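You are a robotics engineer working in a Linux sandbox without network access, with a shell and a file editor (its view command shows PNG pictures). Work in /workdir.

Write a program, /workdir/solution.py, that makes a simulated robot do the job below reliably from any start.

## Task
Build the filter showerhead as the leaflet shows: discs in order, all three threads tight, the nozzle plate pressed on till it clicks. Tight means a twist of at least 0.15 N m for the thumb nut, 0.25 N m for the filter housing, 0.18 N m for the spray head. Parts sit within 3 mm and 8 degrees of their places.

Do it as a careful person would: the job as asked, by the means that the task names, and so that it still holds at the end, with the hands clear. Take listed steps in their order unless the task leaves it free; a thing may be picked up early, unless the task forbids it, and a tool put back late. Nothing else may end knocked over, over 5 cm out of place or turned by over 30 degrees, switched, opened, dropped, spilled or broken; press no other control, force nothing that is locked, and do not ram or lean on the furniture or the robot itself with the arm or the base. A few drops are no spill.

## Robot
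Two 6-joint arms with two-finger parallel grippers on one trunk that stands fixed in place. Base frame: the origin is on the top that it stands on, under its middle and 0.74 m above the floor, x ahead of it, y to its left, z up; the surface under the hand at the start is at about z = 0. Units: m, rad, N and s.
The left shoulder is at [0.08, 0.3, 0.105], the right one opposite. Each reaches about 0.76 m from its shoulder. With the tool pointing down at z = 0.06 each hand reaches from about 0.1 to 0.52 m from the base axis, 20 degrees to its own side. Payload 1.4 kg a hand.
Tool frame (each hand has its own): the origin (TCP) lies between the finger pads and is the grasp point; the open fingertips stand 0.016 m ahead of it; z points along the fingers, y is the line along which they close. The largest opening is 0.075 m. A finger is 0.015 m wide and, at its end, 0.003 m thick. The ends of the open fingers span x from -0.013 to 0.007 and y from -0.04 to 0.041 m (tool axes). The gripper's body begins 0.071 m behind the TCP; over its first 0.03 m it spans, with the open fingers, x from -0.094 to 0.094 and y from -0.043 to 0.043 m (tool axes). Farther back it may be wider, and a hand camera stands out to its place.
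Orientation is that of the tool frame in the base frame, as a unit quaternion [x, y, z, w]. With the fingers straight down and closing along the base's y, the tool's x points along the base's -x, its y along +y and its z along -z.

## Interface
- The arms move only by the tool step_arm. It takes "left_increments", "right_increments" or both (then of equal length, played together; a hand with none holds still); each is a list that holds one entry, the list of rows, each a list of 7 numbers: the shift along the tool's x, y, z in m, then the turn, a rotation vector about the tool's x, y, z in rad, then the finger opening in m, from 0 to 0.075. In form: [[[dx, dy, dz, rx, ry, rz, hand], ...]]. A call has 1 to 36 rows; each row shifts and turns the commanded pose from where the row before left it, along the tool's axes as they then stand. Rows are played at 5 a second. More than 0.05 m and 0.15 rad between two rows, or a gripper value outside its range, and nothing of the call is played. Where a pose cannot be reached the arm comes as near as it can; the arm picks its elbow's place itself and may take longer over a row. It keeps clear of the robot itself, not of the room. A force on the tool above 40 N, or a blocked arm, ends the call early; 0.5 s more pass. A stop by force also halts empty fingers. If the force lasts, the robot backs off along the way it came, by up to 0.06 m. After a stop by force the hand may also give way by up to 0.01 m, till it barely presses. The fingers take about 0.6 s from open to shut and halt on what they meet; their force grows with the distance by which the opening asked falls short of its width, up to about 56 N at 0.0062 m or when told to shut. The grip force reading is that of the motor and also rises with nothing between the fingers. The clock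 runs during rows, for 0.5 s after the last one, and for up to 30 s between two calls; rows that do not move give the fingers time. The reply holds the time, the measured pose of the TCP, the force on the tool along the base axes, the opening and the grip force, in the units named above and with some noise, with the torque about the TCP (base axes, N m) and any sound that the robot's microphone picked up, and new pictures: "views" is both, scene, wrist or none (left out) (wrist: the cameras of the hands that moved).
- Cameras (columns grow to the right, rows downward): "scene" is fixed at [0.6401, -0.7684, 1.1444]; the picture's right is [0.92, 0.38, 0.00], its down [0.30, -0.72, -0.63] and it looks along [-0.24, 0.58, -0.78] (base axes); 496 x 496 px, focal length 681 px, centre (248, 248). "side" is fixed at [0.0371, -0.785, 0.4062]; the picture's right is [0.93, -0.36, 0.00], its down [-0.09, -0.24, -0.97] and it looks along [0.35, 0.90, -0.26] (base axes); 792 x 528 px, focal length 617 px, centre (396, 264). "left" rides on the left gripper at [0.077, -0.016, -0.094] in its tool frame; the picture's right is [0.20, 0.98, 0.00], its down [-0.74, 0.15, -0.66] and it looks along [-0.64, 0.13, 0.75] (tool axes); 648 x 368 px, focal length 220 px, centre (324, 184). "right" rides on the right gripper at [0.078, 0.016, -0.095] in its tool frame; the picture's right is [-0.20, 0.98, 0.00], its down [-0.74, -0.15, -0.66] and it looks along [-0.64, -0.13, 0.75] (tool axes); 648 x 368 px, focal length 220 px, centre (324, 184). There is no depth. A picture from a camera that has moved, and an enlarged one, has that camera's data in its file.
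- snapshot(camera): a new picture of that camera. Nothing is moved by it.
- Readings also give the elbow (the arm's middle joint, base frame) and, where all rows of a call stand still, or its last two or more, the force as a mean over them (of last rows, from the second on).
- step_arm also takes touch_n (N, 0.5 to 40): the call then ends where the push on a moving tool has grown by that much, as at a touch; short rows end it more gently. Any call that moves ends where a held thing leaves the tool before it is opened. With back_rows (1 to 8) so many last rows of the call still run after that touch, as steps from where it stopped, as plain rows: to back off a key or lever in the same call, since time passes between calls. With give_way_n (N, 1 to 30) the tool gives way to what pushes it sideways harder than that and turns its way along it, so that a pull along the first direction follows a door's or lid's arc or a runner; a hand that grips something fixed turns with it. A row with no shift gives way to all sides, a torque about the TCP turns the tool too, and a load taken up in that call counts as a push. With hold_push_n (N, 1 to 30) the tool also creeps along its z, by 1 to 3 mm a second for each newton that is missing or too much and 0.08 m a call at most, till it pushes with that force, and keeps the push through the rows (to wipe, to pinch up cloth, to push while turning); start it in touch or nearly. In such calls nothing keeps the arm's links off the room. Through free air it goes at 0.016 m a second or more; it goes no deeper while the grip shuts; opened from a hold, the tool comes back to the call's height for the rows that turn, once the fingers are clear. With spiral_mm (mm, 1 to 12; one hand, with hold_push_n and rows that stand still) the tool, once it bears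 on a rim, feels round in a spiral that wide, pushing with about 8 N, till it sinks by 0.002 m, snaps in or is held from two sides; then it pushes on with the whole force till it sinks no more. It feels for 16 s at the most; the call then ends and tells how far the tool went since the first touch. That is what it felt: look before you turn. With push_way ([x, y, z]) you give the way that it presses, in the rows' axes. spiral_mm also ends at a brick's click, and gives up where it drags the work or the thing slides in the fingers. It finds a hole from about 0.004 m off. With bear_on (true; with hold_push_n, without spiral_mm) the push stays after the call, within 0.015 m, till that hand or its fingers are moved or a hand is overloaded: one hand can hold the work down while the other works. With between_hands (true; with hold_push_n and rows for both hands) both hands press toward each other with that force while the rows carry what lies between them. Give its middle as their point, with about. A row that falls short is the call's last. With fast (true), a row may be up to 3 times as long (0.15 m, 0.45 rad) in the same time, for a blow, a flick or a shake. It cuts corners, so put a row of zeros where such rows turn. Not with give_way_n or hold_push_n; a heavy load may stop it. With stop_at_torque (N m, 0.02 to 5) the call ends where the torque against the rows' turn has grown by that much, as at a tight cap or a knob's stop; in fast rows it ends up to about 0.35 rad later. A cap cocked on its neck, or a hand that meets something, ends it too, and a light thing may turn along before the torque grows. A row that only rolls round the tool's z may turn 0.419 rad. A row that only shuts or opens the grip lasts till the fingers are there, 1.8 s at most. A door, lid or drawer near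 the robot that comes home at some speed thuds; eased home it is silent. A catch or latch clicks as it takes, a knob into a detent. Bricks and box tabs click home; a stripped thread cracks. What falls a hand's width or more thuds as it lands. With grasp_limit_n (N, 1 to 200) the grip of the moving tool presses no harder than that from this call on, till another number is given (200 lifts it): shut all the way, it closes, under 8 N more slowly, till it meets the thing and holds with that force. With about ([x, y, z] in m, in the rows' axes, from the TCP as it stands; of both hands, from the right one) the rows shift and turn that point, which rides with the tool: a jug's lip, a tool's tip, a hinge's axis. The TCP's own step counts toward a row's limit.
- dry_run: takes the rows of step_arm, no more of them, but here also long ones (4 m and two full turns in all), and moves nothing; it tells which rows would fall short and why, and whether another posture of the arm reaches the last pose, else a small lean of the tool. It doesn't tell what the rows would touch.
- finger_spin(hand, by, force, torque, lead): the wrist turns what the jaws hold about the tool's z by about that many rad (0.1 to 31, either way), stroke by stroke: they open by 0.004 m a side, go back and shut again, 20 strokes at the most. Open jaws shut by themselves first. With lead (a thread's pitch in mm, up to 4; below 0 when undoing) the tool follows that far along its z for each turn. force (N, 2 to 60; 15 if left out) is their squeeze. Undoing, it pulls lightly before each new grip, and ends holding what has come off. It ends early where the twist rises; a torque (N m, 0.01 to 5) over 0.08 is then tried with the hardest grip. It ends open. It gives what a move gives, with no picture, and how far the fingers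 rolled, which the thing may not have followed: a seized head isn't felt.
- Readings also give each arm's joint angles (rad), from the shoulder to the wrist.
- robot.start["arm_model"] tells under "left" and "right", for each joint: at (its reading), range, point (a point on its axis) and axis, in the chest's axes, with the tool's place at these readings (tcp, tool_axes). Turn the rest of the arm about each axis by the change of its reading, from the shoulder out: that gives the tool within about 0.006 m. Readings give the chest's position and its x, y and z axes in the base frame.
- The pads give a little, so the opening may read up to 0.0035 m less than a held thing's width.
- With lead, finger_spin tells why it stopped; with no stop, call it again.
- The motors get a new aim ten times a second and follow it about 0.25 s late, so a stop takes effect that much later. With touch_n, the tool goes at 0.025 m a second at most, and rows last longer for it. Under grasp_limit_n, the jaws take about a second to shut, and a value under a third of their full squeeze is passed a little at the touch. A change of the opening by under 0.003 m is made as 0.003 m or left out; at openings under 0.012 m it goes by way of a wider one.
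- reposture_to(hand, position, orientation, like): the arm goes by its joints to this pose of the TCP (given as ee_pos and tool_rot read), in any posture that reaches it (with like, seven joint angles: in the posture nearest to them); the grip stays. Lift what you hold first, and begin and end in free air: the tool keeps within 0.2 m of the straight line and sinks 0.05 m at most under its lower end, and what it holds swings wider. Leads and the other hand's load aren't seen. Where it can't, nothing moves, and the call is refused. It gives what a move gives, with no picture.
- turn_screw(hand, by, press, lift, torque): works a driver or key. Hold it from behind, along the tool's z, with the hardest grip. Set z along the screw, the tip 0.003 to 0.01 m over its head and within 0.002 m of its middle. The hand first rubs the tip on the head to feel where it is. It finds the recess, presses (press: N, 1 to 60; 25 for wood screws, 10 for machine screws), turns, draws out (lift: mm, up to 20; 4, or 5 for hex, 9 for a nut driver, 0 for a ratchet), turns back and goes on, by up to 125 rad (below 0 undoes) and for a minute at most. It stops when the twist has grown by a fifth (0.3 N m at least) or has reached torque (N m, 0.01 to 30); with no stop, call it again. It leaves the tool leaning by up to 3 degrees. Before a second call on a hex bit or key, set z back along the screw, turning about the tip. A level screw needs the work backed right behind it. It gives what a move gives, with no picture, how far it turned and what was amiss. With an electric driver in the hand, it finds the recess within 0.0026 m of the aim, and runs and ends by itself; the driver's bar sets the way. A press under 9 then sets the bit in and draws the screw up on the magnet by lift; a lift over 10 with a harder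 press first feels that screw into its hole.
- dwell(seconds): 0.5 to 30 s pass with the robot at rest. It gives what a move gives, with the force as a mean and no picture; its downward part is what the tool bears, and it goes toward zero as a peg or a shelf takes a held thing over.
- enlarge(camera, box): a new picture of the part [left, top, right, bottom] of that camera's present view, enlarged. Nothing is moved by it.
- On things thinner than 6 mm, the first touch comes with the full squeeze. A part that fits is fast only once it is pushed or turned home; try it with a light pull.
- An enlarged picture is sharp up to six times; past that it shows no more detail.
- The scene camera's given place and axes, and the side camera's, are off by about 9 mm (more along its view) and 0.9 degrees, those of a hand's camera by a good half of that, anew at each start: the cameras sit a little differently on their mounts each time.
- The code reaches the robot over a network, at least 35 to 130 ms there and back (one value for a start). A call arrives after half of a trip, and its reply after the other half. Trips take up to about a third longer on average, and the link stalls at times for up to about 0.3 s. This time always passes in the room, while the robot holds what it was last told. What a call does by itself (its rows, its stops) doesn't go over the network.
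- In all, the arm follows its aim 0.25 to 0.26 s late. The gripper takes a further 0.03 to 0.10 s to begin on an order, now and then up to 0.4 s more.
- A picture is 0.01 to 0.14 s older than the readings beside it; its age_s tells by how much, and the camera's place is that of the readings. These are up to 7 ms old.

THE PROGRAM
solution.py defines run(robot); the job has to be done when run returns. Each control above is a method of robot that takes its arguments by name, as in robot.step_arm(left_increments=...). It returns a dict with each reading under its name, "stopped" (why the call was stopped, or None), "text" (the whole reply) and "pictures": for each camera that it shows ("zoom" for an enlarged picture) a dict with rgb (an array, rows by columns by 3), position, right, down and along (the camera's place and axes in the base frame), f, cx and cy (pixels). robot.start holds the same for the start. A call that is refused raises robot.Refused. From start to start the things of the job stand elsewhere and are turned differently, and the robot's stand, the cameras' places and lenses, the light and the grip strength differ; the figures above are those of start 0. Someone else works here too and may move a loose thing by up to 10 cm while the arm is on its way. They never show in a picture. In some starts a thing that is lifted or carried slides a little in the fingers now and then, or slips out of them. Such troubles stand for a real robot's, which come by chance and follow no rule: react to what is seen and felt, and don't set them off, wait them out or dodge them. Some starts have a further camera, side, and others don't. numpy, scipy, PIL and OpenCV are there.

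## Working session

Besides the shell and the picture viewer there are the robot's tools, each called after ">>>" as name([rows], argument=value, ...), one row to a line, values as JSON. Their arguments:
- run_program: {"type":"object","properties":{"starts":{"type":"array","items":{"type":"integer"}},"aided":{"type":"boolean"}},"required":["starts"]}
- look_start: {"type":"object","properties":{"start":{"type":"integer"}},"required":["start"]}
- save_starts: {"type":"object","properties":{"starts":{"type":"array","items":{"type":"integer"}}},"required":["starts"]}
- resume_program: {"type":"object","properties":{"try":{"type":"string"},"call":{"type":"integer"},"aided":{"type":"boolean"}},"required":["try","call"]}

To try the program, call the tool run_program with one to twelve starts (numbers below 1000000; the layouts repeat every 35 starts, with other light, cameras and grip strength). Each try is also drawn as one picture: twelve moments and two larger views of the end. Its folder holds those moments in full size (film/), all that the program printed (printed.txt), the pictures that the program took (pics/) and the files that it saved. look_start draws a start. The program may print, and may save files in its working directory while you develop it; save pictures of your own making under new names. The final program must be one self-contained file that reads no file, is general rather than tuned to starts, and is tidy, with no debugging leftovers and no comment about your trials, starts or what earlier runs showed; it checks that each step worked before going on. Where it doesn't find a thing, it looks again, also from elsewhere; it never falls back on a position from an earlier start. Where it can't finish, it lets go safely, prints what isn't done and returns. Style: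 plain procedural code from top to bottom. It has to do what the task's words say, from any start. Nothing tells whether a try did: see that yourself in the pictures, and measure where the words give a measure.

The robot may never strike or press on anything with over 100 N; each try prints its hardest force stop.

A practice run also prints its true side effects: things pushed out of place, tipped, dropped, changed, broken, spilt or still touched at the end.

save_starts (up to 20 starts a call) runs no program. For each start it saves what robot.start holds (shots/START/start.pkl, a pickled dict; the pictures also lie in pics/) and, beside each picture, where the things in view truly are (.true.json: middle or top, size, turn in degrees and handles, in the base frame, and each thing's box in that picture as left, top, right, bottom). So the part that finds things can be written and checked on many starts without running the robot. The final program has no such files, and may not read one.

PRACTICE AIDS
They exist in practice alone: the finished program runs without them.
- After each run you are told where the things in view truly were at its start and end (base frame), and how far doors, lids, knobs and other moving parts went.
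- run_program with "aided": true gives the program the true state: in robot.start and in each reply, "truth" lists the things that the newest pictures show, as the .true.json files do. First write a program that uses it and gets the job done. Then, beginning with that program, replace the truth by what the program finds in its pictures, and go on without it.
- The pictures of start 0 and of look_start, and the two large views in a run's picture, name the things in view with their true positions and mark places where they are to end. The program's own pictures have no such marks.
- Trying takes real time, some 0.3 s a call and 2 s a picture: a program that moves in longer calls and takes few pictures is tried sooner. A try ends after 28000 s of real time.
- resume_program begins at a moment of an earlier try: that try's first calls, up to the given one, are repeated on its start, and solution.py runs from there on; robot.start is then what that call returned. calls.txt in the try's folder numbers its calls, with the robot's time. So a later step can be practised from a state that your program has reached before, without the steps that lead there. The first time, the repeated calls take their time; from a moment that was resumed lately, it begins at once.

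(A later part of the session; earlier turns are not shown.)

```bash
cd /workdir; ls; wc -l src/*; cat mk.sh; cat src/a_arm.py src/b_move.py
```

```text
T0.pkl
V13.pkl
W.pkl
a.txt
a1.py
a2.py
a3.py
a4.py
a5.py
a6.py
a7.py
a8.py
a9.py
all0.pkl
b.txt
cal1.py
cal2.py
cal3.py
cal4.py
e1.py
e10.py
e11.py
e2.py
e3.py
e4.py
e5.py
e6.py
e7.py
e8.py
e9.py
err0.pkl
err13.pkl
err20.pkl
err8.pkl
explib.py
fine0.pkl
fine12.pkl
fine13.pkl
fine16.pkl
fine20.pkl
fine24.pkl
fine29.pkl
fine3.pkl
fine30.pkl
fine33.pkl
fine6.pkl
fine8.pkl
geo1.py
id0.pkl
id12.pkl
id13.pkl
id16.pkl
id20.pkl
id24.pkl
id29.pkl
id3.pkl
id30.pkl
id33.pkl
id6.pkl
id8.pkl
kin.py
lib0.py
m.png
mk.sh
off.py
pics
plan.py
rough.pkl
runs
shots
solution.py
src
start0
t.py
tf.py
tools.py
vis.py
x0.py
  173 src/a_arm.py
   80 src/b_move.py
  116 src/c_plan.py
   63 src/d_see.py
   34 src/dev.py
   93 src/e_match.py
   89 src/f_colour.py
  118 src/g_calib.py
   89 src/h_find.py
  157 src/i_parts.py
 1012 total
cat src/[a-z]_*.py src/dev.py $1 > solution.py
import cv2
import numpy as np
from scipy.optimize import least_squares
from scipy.spatial.transform import Rotation

SIDE = {"left": 1, "right": -1}
OTHER = {"left": "right", "right": "left"}
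UP = np.array([0.0, 0.0, 1.0])
WIDE = 0.075

# The six joints of an arm: their ranges, the lag that friction gives them, and a raised resting posture.
LOW = np.array([-2.583, -0.9, 0.7, -1.536, -1.536, -2.059])
HIGH = np.array([3.019, 2.059, 3.054, 1.536, 1.536, 2.059])
LAG = np.array([0.004, 0.009, 0.010, 0.009, 0.006, 0.007])
REST = np.array([0.0, -0.55, 1.75, 1.3, 0.0, 0.0])
AXES = (2, 1, 1, 1, 0, 2)
LINKS = np.array([[0.02, 0, 0], [0, 0, 0.264], [-0.06, 0, 0.245], [0, 0, 0.074], [0, 0, 0], [0.044, 0, 0.1663]])
MAST = np.array([(0, 0, 0.01, 0.055)] + [(-0.3 * max(z - 0.1, 0), 0, z, 0.04) for z in np.arange(0.06, 0.7, 0.04)])

# What makes an arm differ from its readings: joint zeros, joint sag per N m, shift and turn of its foot,
# shift and turn of its camera. The usual value and the spread of each.
ZERO, SAG, FOOT, LEAN, MOUNT, SKEW = slice(0, 6), slice(6, 12), slice(12, 15), slice(15, 18), slice(18, 21), slice(21, 24)
USUAL = np.r_[np.zeros(6), 0, 0.001, 0.002, 0.008, 0.027, 0, 0, 0, 0.008, 0, -0.008, 0, np.zeros(6)]
SPREAD = np.r_[0.015, 0.02, 0.02, 0.06, 0.035, 0.035, 1e-6, 0.0005, 0.001, 0.003, 0.008, 1e-6,
               [0.015] * 3, [0.009] * 3, [0.007] * 3, [0.008] * 3]

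state = {}
errors = {}
aim = {}
opening = {}
load = {}
things = {}


class Trouble(Exception):
    """A step that did not work."""


# ---------------------------------------------------------------- geometry

def norm(v):
    return np.linalg.norm(v, axis=-1)


def unit(v):
    return v / (norm(v)[..., None] + 1e-12)


def rot(vector):
    return Rotation.from_rotvec(vector).as_matrix()


def rotvec(matrix):
    return Rotation.from_matrix(matrix).as_rotvec()


def turn(axis, angle):
    """Turns about the x, y or z axis, for one angle or an array of them."""
    angle = np.asarray(angle, float)
    matrix = np.zeros(angle.shape + (3, 3))
    i, j = (axis + 1) % 3, (axis + 2) % 3
    matrix[..., axis, axis] = 1
    matrix[..., i, i] = matrix[..., j, j] = np.cos(angle)
    matrix[..., j, i] = np.sin(angle)
    matrix[..., i, j] = -np.sin(angle)
    return matrix


def apply(matrix, vector):
    return (matrix @ np.asarray(vector)[..., None])[..., 0]


def tool_axes(heading, tilt):
    """The fingers close level; they point down at tilt 0 and rise toward the heading."""
    return turn(2, heading) @ turn(1, np.pi - np.asarray(tilt))


def foot(hand):
    return np.array([0.06, 0.3 * SIDE[hand], 0.105])


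def bearing(hand, point):
    way = point - foot(hand)
    return np.arctan2(way[1], way[0])


# ---------------------------------------------------------------- the arms

def chain(hand, q):
    """The places of the joints followed by the TCP, and the axes of each link."""
    points, frames = [np.broadcast_to(foot(hand), q.shape[:-1] + (3,))], [np.eye(3)]
    for j in range(6):
        frames.append(frames[-1] @ turn(AXES[j], q[..., j]))
        points.append(points[-1] + frames[-1] @ LINKS[j])
    return points, frames[1:]


def forward(hand, q):
    points, frames = chain(hand, q)
    return points[6], frames[5]


def inverse(hand, p, axes):
    """Joint angles for tool poses; the elbow comes out straight where they are too far."""
    wrist = p - axes @ LINKS[5] - foot(hand)
    swing = np.arctan2(wrist[..., 1], wrist[..., 0])
    local = turn(2, -swing) @ axes
    pitch = (np.arctan2(local[..., 0, 2], local[..., 2, 2]) + 1) % (2 * np.pi) - 1
    out = norm(wrist[..., :2]) - 0.02 - 0.074 * np.sin(pitch)
    up = wrist[..., 2] - 0.074 * np.cos(pitch)
    a, b = 0.264, norm(LINKS[2])
    bend = np.arccos(np.clip((out ** 2 + up ** 2 - a * a - b * b) / (2 * a * b), -1, 1))
    shoulder = np.arctan2(out, up) - np.arctan2(b * np.sin(bend), a + b * np.cos(bend))
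    elbow = bend + np.arctan2(0.06, 0.245)
    return np.stack([swing, shoulder, elbow, pitch - shoulder - elbow, -np.arcsin(np.clip(local[..., 1, 2], -1, 1)),
                     np.arctan2(local[..., 1, 0], local[..., 1, 1])], -1)


def weight_torque(hand, q):
    """The torque that the arm's own weight puts on each joint."""
    points, frames = chain(hand, q)
    masses = [(1, 1.47, (points[1] + points[2]) / 2), (2, 0.98, (points[2] + points[3]) / 2),
              (3, 0.47, (points[3] + points[4]) / 2), (5, 0.9, points[4] + 0.053 * frames[5][..., 2])]
    torque = np.zeros(q.shape)
    for j in range(1, 5):
        lever = sum(mass * (middle - points[j]) for link, mass, middle in masses if link >= j)
        axis = frames[j][..., AXES[j]]
        torque[..., j] = 9.81 * (lever[..., 0] * axis[..., 1] - lever[..., 1] * axis[..., 0])
    return torque


def true_joints(hand, q, e):
    return q + e[ZERO] + e[SAG] * weight_torque(hand, q)


def true_pose(hand, q, e=None):
    """Where the tool really is at these joint readings."""
    e = errors[hand] if e is None else e
    p, axes = forward(hand, true_joints(hand, q, e))
    lean = rot(e[LEAN])
    return foot(hand) + e[FOOT] + (p - foot(hand)) @ lean.T, lean @ axes


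def joints_for(hand, p, axes):
    """The joint readings at which the tool really is at this pose."""
    e = errors[hand]
    lean = rot(e[LEAN])
    q = inverse(hand, foot(hand) + (p - foot(hand) - e[FOOT]) @ lean, lean.T @ axes) - e[ZERO]
    return q - e[SAG] * weight_torque(hand, q)


def slack(q):
    """How far the joints are from the ends of their ranges."""
    return np.minimum(q - LOW, HIGH - q).min(-1)


def reading(hand, name):
    return np.array(state["reply"][f"{hand}_{name}"])


def joints(hand):
    j, s = reading(hand, "joint angles"), SIDE[hand]
    q = np.array([-s * j[0], j[1], j[3], j[4], -s * (j[5] - np.pi / 2), -s * j[6]])
    fine = inverse(hand, reading(hand, "ee_pos"), forward(hand, q)[1])
    return fine if np.abs(fine - q).max() < 0.01 else q


def pose(hand):
    return true_pose(hand, joints(hand))


def width(hand):
    return float(reading(hand, "gripper_width"))


# ---------------------------------------------------------------- moving

def command(name, **arguments):
    reply = getattr(state["robot"], name)(**arguments)
    if "left_ee_pos" in reply:
        state["reply"] = reply
    return reply


def rows_to(hand, p, axes, least=1):
    """Rows that take the commanded pose to this one, rounded as the robot rounds them."""
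    p0, axes0 = aim[hand]
    count = max(least, int(norm(p - p0) / 0.048) + 1, int(norm(rotvec(axes0.T @ axes)) / 0.145) + 1)
    rows = []
    for left in range(count, 0, -1):
        shift, spin = np.round((p - p0) @ axes0 / left, 4), np.round(rotvec(axes0.T @ axes) / left, 4)
        p0, axes0 = p0 + axes0 @ shift, axes0 @ rot(spin)
        rows.append([*shift.tolist(), *spin.tolist(), opening[hand]])
    aim[hand] = p0, axes0
    return rows


def still(hand, count):
    return [[0.0] * 6 + [opening[hand]]] * count


def send(hand, rows, **options):
    """Plays rows and tells whether they ran to their end."""
    for first in range(0, len(rows), 36):
        reply = command("step_arm", **{f"{hand}_increments": [rows[first:first + 36]]}, **options)
        if reply["stopped"] or "out of reach" in reply["text"] or "commanded pose" in reply["text"]:
            aim[hand] = forward(hand, joints(hand))
            return False
    return True


def follow(hand, path, rest=0, **options):
    """Goes through these joint readings, one row each, leading every joint by its lag."""
    path = np.vstack([joints(hand), path])
    lead, rows = inverse(hand, *aim[hand]) - path[0], []
    for before, q in zip(path, path[1:]):
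        lead = np.clip(lead + 4 * (q - before), -LAG, LAG)
        rows += rows_to(hand, *forward(hand, q + lead))
    return send(hand, rows + still(hand, rest), **options)


def settle(hand, p, axes, tolerance=0.0006, tries=8):
    """Nudges the joints through their friction till the tool is at this pose."""
    goal = joints_for(hand, p, axes)
    for _ in range(tries):
        at, turned = pose(hand)
        if norm((at - p) * [1, 1, 0.6]) < tolerance and norm(rotvec(turned.T @ axes)) < 0.015:
            return True
        miss = goal - joints(hand)
        way = np.sign(miss)
        lead = inverse(hand, *aim[hand]) - joints(hand)
        push = np.where(np.abs(miss) > 0.001, way * np.maximum(way * lead, 0.7 * LAG) + miss, 0.6 * lead)
        if not send(hand, rows_to(hand, *forward(hand, joints(hand) + np.clip(push, -0.04, 0.04))) + still(hand, 1)):
            return False
    return False


def line(start, end, step):
    """Tool poses at even steps along a straight line."""
    spin = rotvec(start[1].T @ end[1])
    count = int(max(norm(end[0] - start[0]) / step, norm(spin) / (5 * step))) + 1
    part = np.arange(1, count + 1)[:, None] / count
    return start[0] + part * (end[0] - start[0]), start[1] @ rot(part * spin)


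def glide(hand, p, axes, step=0.012, **options):
    """Moves the tool along a straight line."""
    return follow(hand, joints_for(hand, *line(pose(hand), (p, axes), step)), **options)


def fingers(hand, to, force=None):
    opening[hand] = round(float(np.clip(to, 0, WIDE)), 4)
    send(hand, still(hand, 2), **({"grasp_limit_n": force} if force else {}))
```

```bash
cd /workdir; cat src/c_plan.py src/d_see.py src/e_match.py
```

```text
# ---------------------------------------------------------------- keeping clear of things

def hand_balls(hand, gap):
    """Balls (x, y, z, radius) that cover the fingers, the gripper and its camera, in tool axes."""
    balls = []
    for s in (1, -1):
        for z, xs, out, radius in ((0.011, (0.002, -0.008), 0.0, 0.005), (-0.005, (0.001, -0.018), 0.004, 0.007),
                                   (-0.025, (-0.002, -0.02, -0.035), 0.008, 0.01),
                                   (-0.048, (-0.005, -0.03, -0.055, -0.078, -0.095), 0.011, 0.014)):
            balls += [(x, s * (gap / 2 + out), z, radius) for x in xs]
        balls += [(0.002, s * (gap / 2 + out), z, radius) for out, z, radius in ((0.003, 0.002, 0.006), (0.006, -0.014, 0.008), (0.013, -0.036, 0.01), (0.019, -0.05, 0.011), (0.01, -0.064, 0.011))]
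    balls += [(x, y, -0.076, 0.019) for x in (-0.012, -0.047, -0.083) for y in (-0.027, 0, 0.027)]
    balls += [(-0.044, 0, z, 0.036) for z in (-0.1, -0.135, -0.17)]
    balls += [(x, -0.14 * SIDE[hand] * (x + 0.044), -0.105, radius)
              for x, radius in ((0, 0.013), (0.025, 0.013), (0.05, 0.013), (0.085, 0.022))]
    return np.array(balls)


def arm_balls(hand, q, gap, carried=()):
    """Middles and radii of balls that cover an arm (the first ten), its hand and what it carries."""
    points, frames = chain(hand, true_joints(hand, q, errors[hand]))
    knee = points[2] + frames[2] @ [-0.06, 0, 0.03]
    arm = [points[1] + part * (points[2] - points[1]) for part in (0.3, 0.55, 0.8, 1)]
    arm += [knee + part * (points[3] - knee) for part in (0, 0.25, 0.5, 0.75, 1)]
    arm.append(points[4] + frames[3] @ [-0.06, 0, 0])
    balls = np.vstack([hand_balls(hand, gap), *carried])
    middles = np.concatenate([np.stack(arm, -2), points[6][..., None, :] + balls[:, :3] @ np.swapaxes(frames[5], -1, -2)], -2)
    return foot(hand) + errors[hand][FOOT] + (middles - foot(hand)) @ rot(errors[hand][LEAN]).T, np.r_[[0.045] * 9, 0.04, balls[:, 3]]


def post(p, radius, top, half=(0, 0), yaw=0.0):
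    """An obstacle: a rectangle on the table, widened by a radius, up to a height."""
    return p[0], p[1], radius, top, *half, np.cos(yaw), np.sin(yaw)


def beside(points, posts):
    """How far points lie beside each post, seen from above."""
    x, y = points[..., None, 0] - posts[:, 0], points[..., None, 1] - posts[:, 1]
    along, across = abs(x * posts[:, 6] + y * posts[:, 7]) - posts[:, 4], abs(y * posts[:, 6] - x * posts[:, 7]) - posts[:, 5]
    return np.hypot(np.maximum(along, 0), np.maximum(across, 0)) + np.minimum(np.maximum(along, across), 0) - posts[:, 2]


def obstacles(*ignored):
    plates = [post(foot(hand) + errors[hand][FOOT], 0, 0.022, (0.038, 0.102)) for hand in SIDE]
    return np.array(plates + [row for name, thing in things.items() if name not in ignored for row in thing["posts"]])


def clearance(hand, q, posts, gap=WIDE, carried=(), table=True):
    """The least room between an arm and the table, the posts and the robot."""
    middles, radii = arm_balls(hand, q, gap, carried)
    across = beside(middles, posts)
    above = middles[..., None, 2] - posts[:, 3]
    room = np.where((across > 0) & (above > 0), np.hypot(across, above), np.maximum(across, above)).min(-1)
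    if table:
        room = np.minimum(room, middles[..., 2])
    others, sizes = arm_balls(OTHER[hand], joints(OTHER[hand]), opening[OTHER[hand]], load[OTHER[hand]])
    fixed = np.vstack([np.c_[others, sizes + 0.012], MAST, [(*foot(OTHER[hand])[:2], z, 0.07) for z in (0.02, 0.09)]])
    room = np.minimum(room, (norm(middles[..., None, :] - fixed[:, :3]) - fixed[:, 3]).min(-1))
    own = np.concatenate([middles[..., :3, :], np.broadcast_to(foot(hand) - [[0, 0, 0.08], [0, 0, 0.01]], q.shape[:-1] + (2, 3))], -2)
    room[..., 10:] = np.minimum(room[..., 10:], norm(middles[..., 10:, None, :] - own[..., None, :, :]).min(-1) - 0.06)
    return (room - radii).min(-1)


def route(a, b, room):
    """Joint postures from a to b with free straight moves between them; None if none is found."""
    ends = np.array([a, b])
    tight = room(ends) - 0.003

    def free(x, y):
        q = np.linspace(x, y, int(np.abs(y - x).max() / 0.04) + 3)
        need = np.minimum(0.025, (tight + 0.06 * np.abs(q[:, None] - ends).max(-1)).min(-1))
        return (room(q) > need).all()

    if free(a, b):
        return [a, b]
    dice, trees = np.random.RandomState(1), [[[a]], [[b]]]
    for count in range(900):
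        tree, rest = trees[count % 2], trees[1 - count % 2]
        middle = a + (b - a) * dice.rand()
        wish = np.clip(middle + 0.4 * dice.rand() * (REST - middle) * [0, 1, 1, 1, 0, 0] + 0.4 * dice.randn(6), LOW + 0.08, HIGH - 0.08)
        branch = min(tree, key=lambda path: np.abs(path[-1] - wish).sum())
        q = branch[-1] + (wish - branch[-1]) * min(1, dice.choice([0.2, 0.6]) / np.abs(wish - branch[-1]).max())
        if not free(branch[-1], q):
            continue
        tree.append(branch + [q])
        meeting = min(rest, key=lambda path: np.abs(path[-1] - q).sum())
        if free(meeting[-1], q):
            path = (tree[-1] + meeting[::-1])[::1 - 2 * (count % 2)]
            short, i = [a], 0
            while i < len(path) - 1:
                i = next(j for j in range(len(path) - 1, i, -1) if j == i + 1 or free(path[i], path[j]))
                short.append(path[i])
            return short
    return None


def travel(hand, q):
    """Takes an arm to a posture on a way that touches nothing."""
    for _ in range(3):
        posts = obstacles()
        corners = route(joints(hand), q, lambda x: clearance(hand, x, posts, opening[hand], load[hand]))
        if corners is None:
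            raise Trouble(f"no free way for the {hand} arm")
        path = []
        for a, b in zip(corners, corners[1:]):
            p, axes = forward(hand, np.linspace(a, b, 11))
            spin = norm(rotvec(np.swapaxes(axes[:-1], 1, 2) @ axes[1:])).max()
            count = int(10 * max(norm(np.diff(p, axis=0)).max() / 0.038, spin / 0.12, np.abs(b - a).max() / 1.5)) + 1
            part = np.r_[0.4, np.arange(1, count), count - 0.4, count] / count if count > 1 else np.array([0.5, 1])
            path += list(a + part[:, None] * (b - a))
        if follow(hand, path, rest=1) and np.abs(joints(hand) - q).max() < 0.05:
            return
        aim[hand] = forward(hand, joints(hand))
    raise Trouble(f"the {hand} arm was stopped on its way")


# ---------------------------------------------------------------- pictures

def camera_axes(picture):
    return Rotation.from_matrix(np.array([picture["right"], picture["down"], picture["along"]]).T).as_matrix()


def camera_at(hand, p, axes, e=None):
    """The place and axes of a hand's camera for a tool pose."""
    e = errors[hand] if e is None else e
    offset, mounted = state["mount"][hand]
    return p + axes @ (offset + e[MOUNT]), axes @ rot(e[SKEW]) @ mounted


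def view_of(hand, picture):
    """A hand camera's picture, with the joint readings at which it was taken."""
    return placed({"hand": hand, "q": joints(hand), "gap": width(hand), "other": joints(OTHER[hand]),
                   "rgb": np.asarray(picture["rgb"]),
                   "f": picture["f"], "c": np.array([picture["cx"], picture["cy"]]) - 0.5})


def placed(view):
    """Sets where the camera really was, by the present knowledge of the arm."""
    view["p"], view["R"] = camera_at(view["hand"], *true_pose(view["hand"], view["q"]))
    return view


def project(view, points):
    local = (points - view["p"]) @ view["R"]
    return view["c"] + view["f"] * local[..., :2] / np.maximum(local[..., 2:], 1e-3)


def rays(view, pixels):
    flat = (np.asarray(pixels) - view["c"]) / view["f"]
    return unit(np.concatenate([flat, np.ones(flat.shape[:-1] + (1,))], -1) @ view["R"].T)


def snapshot(hand):
    return view_of(hand, command("snapshot", camera=hand)["pictures"][hand])


def close_up(hand, point, radius):
    """An enlarged picture of what lies within a radius of a point."""
    f, size = state["lens"][hand]
    p, axes = camera_at(hand, *pose(hand))
    local = (point - p) @ axes
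    depth = max(local[2], 0.03)
    half = np.clip(f * radius * norm(local) / depth ** 2, size[1] / 12, size[1] / 2) * size / size[1]
    corner = np.clip(size / 2 + f * local[:2] / depth - half, 0, size - 2 * half)
    box = [int(v) for v in (*corner, *(corner + 2 * half))]
    return view_of(hand, command("enlarge", camera=hand, box=box)["pictures"]["zoom"])


def begin(robot):
    """Takes in the robot's first readings."""
    state.update(robot=robot, reply=robot.start, mount={}, lens={})
    for hand in SIDE:
        errors[hand], opening[hand], load[hand] = USUAL.copy(), WIDE, ()
        aim[hand] = p, axes = forward(hand, joints(hand))
        picture = robot.start["pictures"][hand]
        state["mount"][hand] = (np.array(picture["position"]) - p) @ axes, axes.T @ camera_axes(picture)
        state["lens"][hand] = picture["f"], np.array(np.shape(picture["rgb"])[1::-1])


# ---------------------------------------------------------------- matching outlines of round things

def frame(axis):
    """Axes whose z is the given one."""
    x = unit(np.cross([0, 1, 0] if abs(axis[1]) < 0.9 else [1, 0, 0], axis))
    return np.array([x, np.cross(axis, x), axis]).T


def hidden(shape, points, eye):
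    """Which points the round body with this profile (radius, height) hides from the eye."""
    a, b = shape[:-1], shape[1:]
    way, far = unit(eye - points), norm(eye - points)[:, None]
    x, y, z, dx, dy, dz = (column[:, None] for column in (*points.T, *way.T))
    flat = np.abs(b[:, 1] - a[:, 1]) < 1e-6
    with np.errstate(all="ignore"):
        t = (a[flat, 1] - z) / dz
        r = np.hypot(x + t * dx, y + t * dy)
        covered = ((t > 0.0007) & (t < far) & ((r - a[flat, 0]) * (r - b[flat, 0]) < 0)).any(1)
        a, b = a[~flat], b[~flat]
        slope = (b[:, 0] - a[:, 0]) / (b[:, 1] - a[:, 1])
        r, dr = a[:, 0] - 2e-5 + slope * (z - a[:, 1]), slope * dz
        square, linear = dx * dx + dy * dy - dr * dr, x * dx + y * dy - r * dr
        root = np.sqrt(linear * linear - square * (x * x + y * y - r * r))
        for t in ((root - linear) / square, (-root - linear) / square):
            covered |= ((t > 0.0007) & (t < far) & ((z + t * dz - a[:, 1]) * (z + t * dz - b[:, 1]) < 0)).any(1)
    return covered


def outline(shape, eye, gap):
    """Points on the visible rims and flanks of a round body, and the way the line runs at each."""
    points, ways = [], []
    for r, z, sharp in shape:
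        if sharp:
            angle = np.linspace(0, 2 * np.pi, max(16, int(2 * np.pi * r / gap)), endpoint=False)
            points.append(np.c_[r * np.cos(angle), r * np.sin(angle), 0 * angle + z])
            ways.append(np.c_[-np.sin(angle), np.cos(angle), 0 * angle])
    for (r0, z0, _), (r1, z1, _) in zip(shape, shape[1:]):
        cosine = (r0 + (r1 - r0) * (eye[2] - z0) / (z1 - z0)) / norm(eye[:2]) if z1 - z0 > 0.0012 else 1
        if abs(cosine) < 1:
            count = max(2, int((z1 - z0) / gap))
            for angle in np.arctan2(eye[1], eye[0]) + np.array([1, -1]) * np.arccos(cosine):
                a, b = (np.array([r * np.cos(angle), r * np.sin(angle), z]) for r, z in ((r0, z0), (r1, z1)))
                points.append(a + (np.arange(count)[:, None] + 0.5) / count * (b - a))
                ways.append(np.tile(unit(b - a), (count, 1)))
    points, ways = np.vstack(points), np.vstack(ways)
    seen = ~hidden(shape, points, eye)
    return points[seen], ways[seen]


def inside(view, pixels, border=3):
    return ((pixels > border) & (pixels < np.array(view["rgb"].shape[1::-1]) - 1 - border)).all(-1)


def contour(view, shape, p, axis):
    """The outline of a round body at a pose: its points from p, and their normals in the picture."""
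    axes = frame(axis)
    eye = (view["p"] - p) @ axes
    if not inside(view, project(view, p), -view["f"] * 0.07 / norm(eye)):
        return np.zeros((0, 3)), np.zeros((0, 2))
    points, ways = outline(shape, eye, max(2.5 * norm(eye) / view["f"], 0.0006))
    points, ways = points @ axes.T, ways @ axes.T
    pixels = project(view, p + points)
    along = unit(project(view, p + points + 1e-4 * ways) - pixels)
    seen = inside(view, pixels) & (sample(open_view(view).astype(np.uint8), pixels) > 0) if len(points) else []
    return points[seen], np.c_[along[:, 1], -along[:, 0]][seen]


def sample(image, pixels, how=cv2.INTER_LINEAR):
    grid = np.clip(pixels, -9, 9999).reshape(-1, pixels.shape[-2], 2).astype(np.float32)
    values = cv2.remap(image, grid, None, how, borderMode=cv2.BORDER_REPLICATE)
    return values.reshape(pixels.shape[:-1] + image.shape[2:])


def soft(view):
    if "soft" not in view:
        view["soft"] = cv2.GaussianBlur(np.sqrt(view["rgb"].astype(np.float32) / 255), (0, 0), 0.7)
    return view["soft"]


def edges(view, pixels, normals, reach):
    """The clearest edge near each pixel along its normal, and how much to trust it."""
    steps = np.arange(-reach - 1, reach + 1.01, 0.5)
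    across = pixels[:, None] + steps[:, None] * normals[:, None]
    along = np.c_[-normals[:, 1], normals[:, 0]][:, None]
    strip = sum(sample(soft(view), across + k * along, cv2.INTER_CUBIC) for k in (-1.5, 0, 1.5)) / 3
    slope = norm(np.gradient(strip, 0.5, axis=1))
    peaks = (slope[:, 1:-1] >= slope[:, :-2]) & (slope[:, 1:-1] > slope[:, 2:])
    best = (peaks * np.sqrt(slope[:, 1:-1]) * np.exp(-0.5 * (steps[1:-1] / reach) ** 2)).argmax(1) + 1
    a, b, c = (slope[np.arange(len(pixels)), best + k] for k in (-1, 0, 1))
    offset = np.where(peaks.any(1), steps[best] + 0.25 * (a - c) / np.minimum(a - 2 * b + c, -1e-9), 0)
    return pixels + offset[:, None] * normals, peaks.any(1) * np.clip(b / 0.03, 0, 1)
```

```bash
cd /workdir; cat src/f_colour.py src/g_calib.py
```

```text
# ---------------------------------------------------------------- colours

# Lightness, redness and yellowness (see tint), and how much each may differ.
COLOURS = {"table": ((4.9, 0.015, 0.01), (0.45, 0.055, 0.05)), "pale": ((5.25, 0.16, 0.1), (0.35, 0.05, 0.045)),
           "black": ((3.75, 0.2, 0.15), (0.5, 0.15, 0.2)), "red": ((4.55, 0.9, 0.4), (0.45, 0.32, 0.15)),
           "orange": ((4.85, 0.58, 0.58), (0.35, 0.13, 0.13)), "yellow": ((4.9, 0.29, 0.85), (0.45, 0.1, 0.27)),
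           "green": ((5.05, -0.01, 0.27), (0.45, 0.06, 0.09)), "blue": ((4.6, -0.33, -0.42), (0.5, 0.14, 0.14)),
           "wood": ((5.05, 0.29, 0.34), (0.4, 0.07, 0.09))}


def pixel_grid(view, step):
    rows, columns = view["rgb"].shape[:2]
    return np.stack(np.meshgrid(np.arange(step // 2, columns, step), np.arange(step // 2, rows, step)), -1)


def on_level(view, pixels, z):
    """Where the rays through these pixels meet a level plane."""
    way = rays(view, pixels)
    return view["p"] + way * ((z - view["p"][2]) / np.minimum(way[..., 2:], -1e-3))


def open_view(view):
    """A mask of the pixels in which the robot itself does not show."""
    if "open" not in view:
        hand = view["hand"]
        own, own_size = arm_balls(hand, view["q"], view["gap"])
        other, other_size = arm_balls(OTHER[hand], view["other"], WIDE)
        ahead = np.r_[:10, 10 + np.flatnonzero(hand_balls(hand, WIDE)[:, 2] > -0.09)]
        middles = np.vstack([own[ahead], other, MAST[:, :3], [foot(h) - [0, 0, z] for h in SIDE for z in (0, 0.06)]]) - view["p"]
        radii = np.r_[own_size[ahead], other_size, 0.8 * MAST[:, 3], [0.04] * 4]
        along = rays(view, pixel_grid(view, 4)) @ middles.T
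        met = ((along > 0) & (norm(middles) ** 2 - along ** 2 < radii ** 2)).any(-1)
        view["open"] = cv2.resize(1 - met.astype(np.float32), view["rgb"].shape[1::-1]) > 0.9
    return view["open"]


def logs(view):
    r, g, b = np.moveaxis(np.log(cv2.GaussianBlur(view["rgb"].astype(np.float32), (0, 0), 0.7) + 10), -1, 0)
    return np.dstack([(r + g + b) / 3, r - g, g - b])


def find_cast(views):
    """A camera's colour cast, from the bluest part of the table."""
    some = np.vstack([logs(view)[4::8, 4::8][norm(on_level(view, pixel_grid(view, 8), 0)[..., :2] - [0.3, 0]) < 0.5] for view in views])
    some = some[some[:, 0] > 4.5]
    low, high = np.percentile(some[:, 1] + some[:, 2], [3, 25])
    state["cast", views[0]["hand"]] = np.median(some[abs(some[:, 1] + some[:, 2] - (low + high) / 2) < (high - low) / 2], 0) * [0, 1, 1]


def tint(view):
    """Each pixel's lightness, redness and yellowness as logarithms, the last two counted from the table's."""
    if "tint" not in view:
        view["tint"] = (logs(view) - state["cast", view["hand"]]).astype(np.float32)
    return view["tint"]


def painted(view, colour):
    """For each pixel, how much it is of a colour and whether it can be seen at all."""
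    if colour not in view:
        if colour == "edge":
            slope = np.sqrt(sum(cv2.Sobel(tint(view)[..., 0], -1, k, 1 - k) ** 2 for k in (0, 1)))
            like = cv2.GaussianBlur(np.clip(slope / 0.3 - 0.15, 0, 1), (0, 0), 1)
        else:
            if "odds" not in view:
                odds = {name: np.exp(-0.5 * norm((tint(view) - mean) / spread) ** 2) for name, (mean, spread) in COLOURS.items()}
                view["odds"] = {name: (odd / (0.1 + sum(odds.values()))).astype(np.float16) for name, odd in odds.items()}
            like = 1.1 * view["odds"][colour]
        view[colour] = np.pad(np.dstack([like * open_view(view), open_view(view)])[1:-1, 1:-1], [(1, 1), (1, 1), (0, 0)]).astype(np.float32)
    return view[colour]


def blobs(view):
    """The middles and colours of the round patches that the table surrounds."""
    t = tint(view)
    things = cv2.morphologyEx(((norm(t[..., 1:]) > 0.16) | (t[..., 0] < 4.2) | ~open_view(view)).astype(np.uint8),
                              cv2.MORPH_OPEN, np.ones((3, 3), np.uint8))
    found = []
    for border in cv2.findContours(things, cv2.RETR_LIST, cv2.CHAIN_APPROX_NONE)[0]:
        pixels = border[:, 0]
        if len(pixels) < 20 or not inside(view, pixels, 1).all() or not open_view(view)[pixels[:, 1], pixels[:, 0]].all():
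            continue
        (_, radius), middle = cv2.minEnclosingCircle(on_level(view, pixels, 0.007)[:, :2].astype(np.float32)), pixels.mean(0)
        area, hull = cv2.contourArea(border), cv2.contourArea(cv2.convexHull(border))
        ring = (middle + 0.7 * (pixels - middle)).astype(int)
        if 0.005 < radius < 0.05 and area > 0.9 * hull and things[ring[:, 1], ring[:, 0]].mean() > 0.8:
            found.append((middle, np.median(t[ring[:, 1], ring[:, 0]], 0)))
    return found


# ---------------------------------------------------------------- learning how the arms really stand

def tip_corners(gap):
    return np.array([[0.007, s * (gap / 2 + 0.0015), 0.016] for s in (1, -1)])


def find_tips(views):
    """The pixels of the two fingertips, which stay in place while the background changes."""
    grey = np.median([view["rgb"].mean(-1, dtype=np.float32) for view in views], 0).astype(np.float32)
    fine = cv2.resize(grey, None, fx=5, fy=5, interpolation=cv2.INTER_CUBIC)
    dark = fine < (np.percentile(grey, 10) + np.percentile(grey, 50)) / 2
    labels = cv2.connectedComponents(dark.astype(np.uint8))[1]
    rows, columns = np.nonzero(labels == np.bincount(labels[dark]).argmax())
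    p, axes = true_pose(views[0]["hand"], views[0]["q"])
    guesses = project(views[0], p + tip_corners(views[0]["gap"]) @ axes.T)[:, 0]
    tips = []
    for guess in guesses:
        side = (columns / 5 - guesses.mean()) * (guess - guesses.mean()) > 0
        top = np.sort(rows[side])[12]
        tips.append([columns[side & (rows < top + 9)].mean() / 5 - 0.4, top / 5 - 0.7])
    state["tips", views[0]["hand"]] = views[0], np.array(tips)


def softened(miss, scale):
    """Misses whose squares grow only slowly beyond a scale."""
    return np.sign(miss) * scale * np.sqrt(np.log1p((miss / scale) ** 2))


def cameras(views):
    return np.array([view["p"] for view in views]), np.array([view["R"] for view in views])


def calibrate(views, misses, more=()):
    """Finds the arms' errors, and more unknowns, that make the misses seen from these views least."""
    hands = np.array([view["hand"] for view in views])
    q = np.array([view["q"] for view in views])

    def total(x):
        p, axes, rest = np.zeros((len(q), 3)), np.zeros((len(q), 3, 3)), [x[:48]]
        for hand, e in zip(SIDE, USUAL + SPREAD * x[:48].reshape(2, 24)):
            p[hands == hand], axes[hands == hand] = camera_at(hand, *true_pose(hand, q[hands == hand], e), e)
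            view, tips = state["tips", hand]
            offset, mounted = camera_at(hand, np.zeros(3), np.eye(3), e)
            rest.append(6 * (project(dict(view, p=offset, R=mounted), tip_corners(view["gap"])) - tips).ravel())
        return np.concatenate([misses(x[48:], p, axes), *rest])

    x = least_squares(total, np.concatenate([(errors[hand] - USUAL) / SPREAD for hand in SIDE] + [more]), max_nfev=6).x
    errors.update(zip(SIDE, USUAL + SPREAD * x[:48].reshape(2, 24)))
    for view in views:
        placed(view)
    return x[48:]


def calibrate_roughly(views):
    """Makes the views agree on where the coloured patches lie, whatever they are."""
    calibrate(views, lambda *_: [])
    spots = [(i, np.r_[(pixel - view["c"]) / view["f"], 1], colour) for i, view in enumerate(views) for pixel, colour in blobs(view)]
    if len(spots) < 10:
        raise Trouble("too little is seen on the table")
    index, ways, colours = (np.array(column) for column in zip(*spots))
    a, b = np.nonzero((index[:, None] < index) & (norm((colours[:, None] - colours) * [0.4, 1, 1]) < 0.25))

    def apart(p, axes):
        way = apply(axes[index], ways)
        ground = p[index] + way * (0.01 - p[index, 2:]) / np.minimum(way[:, 2:], -0.1)
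        return (ground[a] - ground[b])[:, :2]

    for reach in (0.1, 0.04, 0.015):
        near = norm(apart(*cameras(views))) < reach
        a, b = a[near], b[near]
        calibrate(views, lambda _, p, axes: softened(apart(p, axes).ravel(), reach / 5) / 0.003)


# ---------------------------------------------------------------- measuring where things are

def refine(things, views, reaches=(3, 2, 1), arms=False):
    """Shifts and tilts things, each by about its play, till their outlines lie on the edges in the views.

    The reaches, in mm, say how far off an edge may be in each round. With arms, the arms' errors are learnt too."""
    first = np.array([[thing["p"], thing["axis"]] for thing in things])
    play = np.array([thing["play"] for thing in things])
    frames = np.array([frame(axis) for axis in first[:, 1]])
    x = np.zeros(5 * len(things))

    def moves(x):
        x = x.reshape(-1, 5)
        return x[:, :3] * play[:, [0, 0, 1]], rot(apply(frames[:, :, :2], x[:, 3:] * play[:, 2:]))

    for reach in reaches:
        turns, found = moves(x)[1], []
        for k, thing in enumerate(things):
            for i, view in enumerate(views):
                points, normals = contour(view, thing["shape"], thing["p"], thing["axis"])
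                if len(points) > 5:
                    pixels = max(1.5, reach / 1000 * view["f"] / norm(view["p"] - thing["p"]))
                    edge, trust = edges(view, project(view, thing["p"] + points), normals, pixels)
                    weight = np.sqrt(trust * 10000 / view["f"] / (len(points) + 30))
                    found.append(np.c_[np.tile([k, i, view["f"], max(0.5, pixels / 4)], (len(points), 1)), points @ turns[k], normals, edge - view["c"], weight, trust])
        if not found:
            return np.zeros(len(things))
        found = np.vstack(found)
        (k, i), (f, scale), (weight, trust) = found[:, :2].T.astype(int), found[:, 2:4].T, found[:, 11:].T

        def off_edge(x, p, axes):
            shifts, turns = moves(x)
            local = np.einsum("ni,nij->nj", (first[:, 0] + shifts)[k] + np.einsum("nij,nj->ni", turns[k], found[:, 4:7]) - p[i], axes[i])
            return ((f[:, None] * local[:, :2] / local[:, 2:] - found[:, 9:11]) * found[:, 7:9]).sum(1)

        def misses(x, p, axes):
            return np.r_[3 * weight * softened(off_edge(x, p, axes), scale), x]

        x = calibrate(views, misses, x) if arms else least_squares(misses, x, args=cameras(views), max_nfev=8).x
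        for thing, (p, axis), shift, turned in zip(things, first, *moves(x)):
            thing.update(p=p + shift, axis=turned @ axis)
    on_edge = trust * np.exp(-(off_edge(x, *cameras(views)) / (1.5 * scale)) ** 2)
    return np.bincount(k, on_edge, len(things)) / (np.bincount(k, minlength=len(things)) + 10)
```

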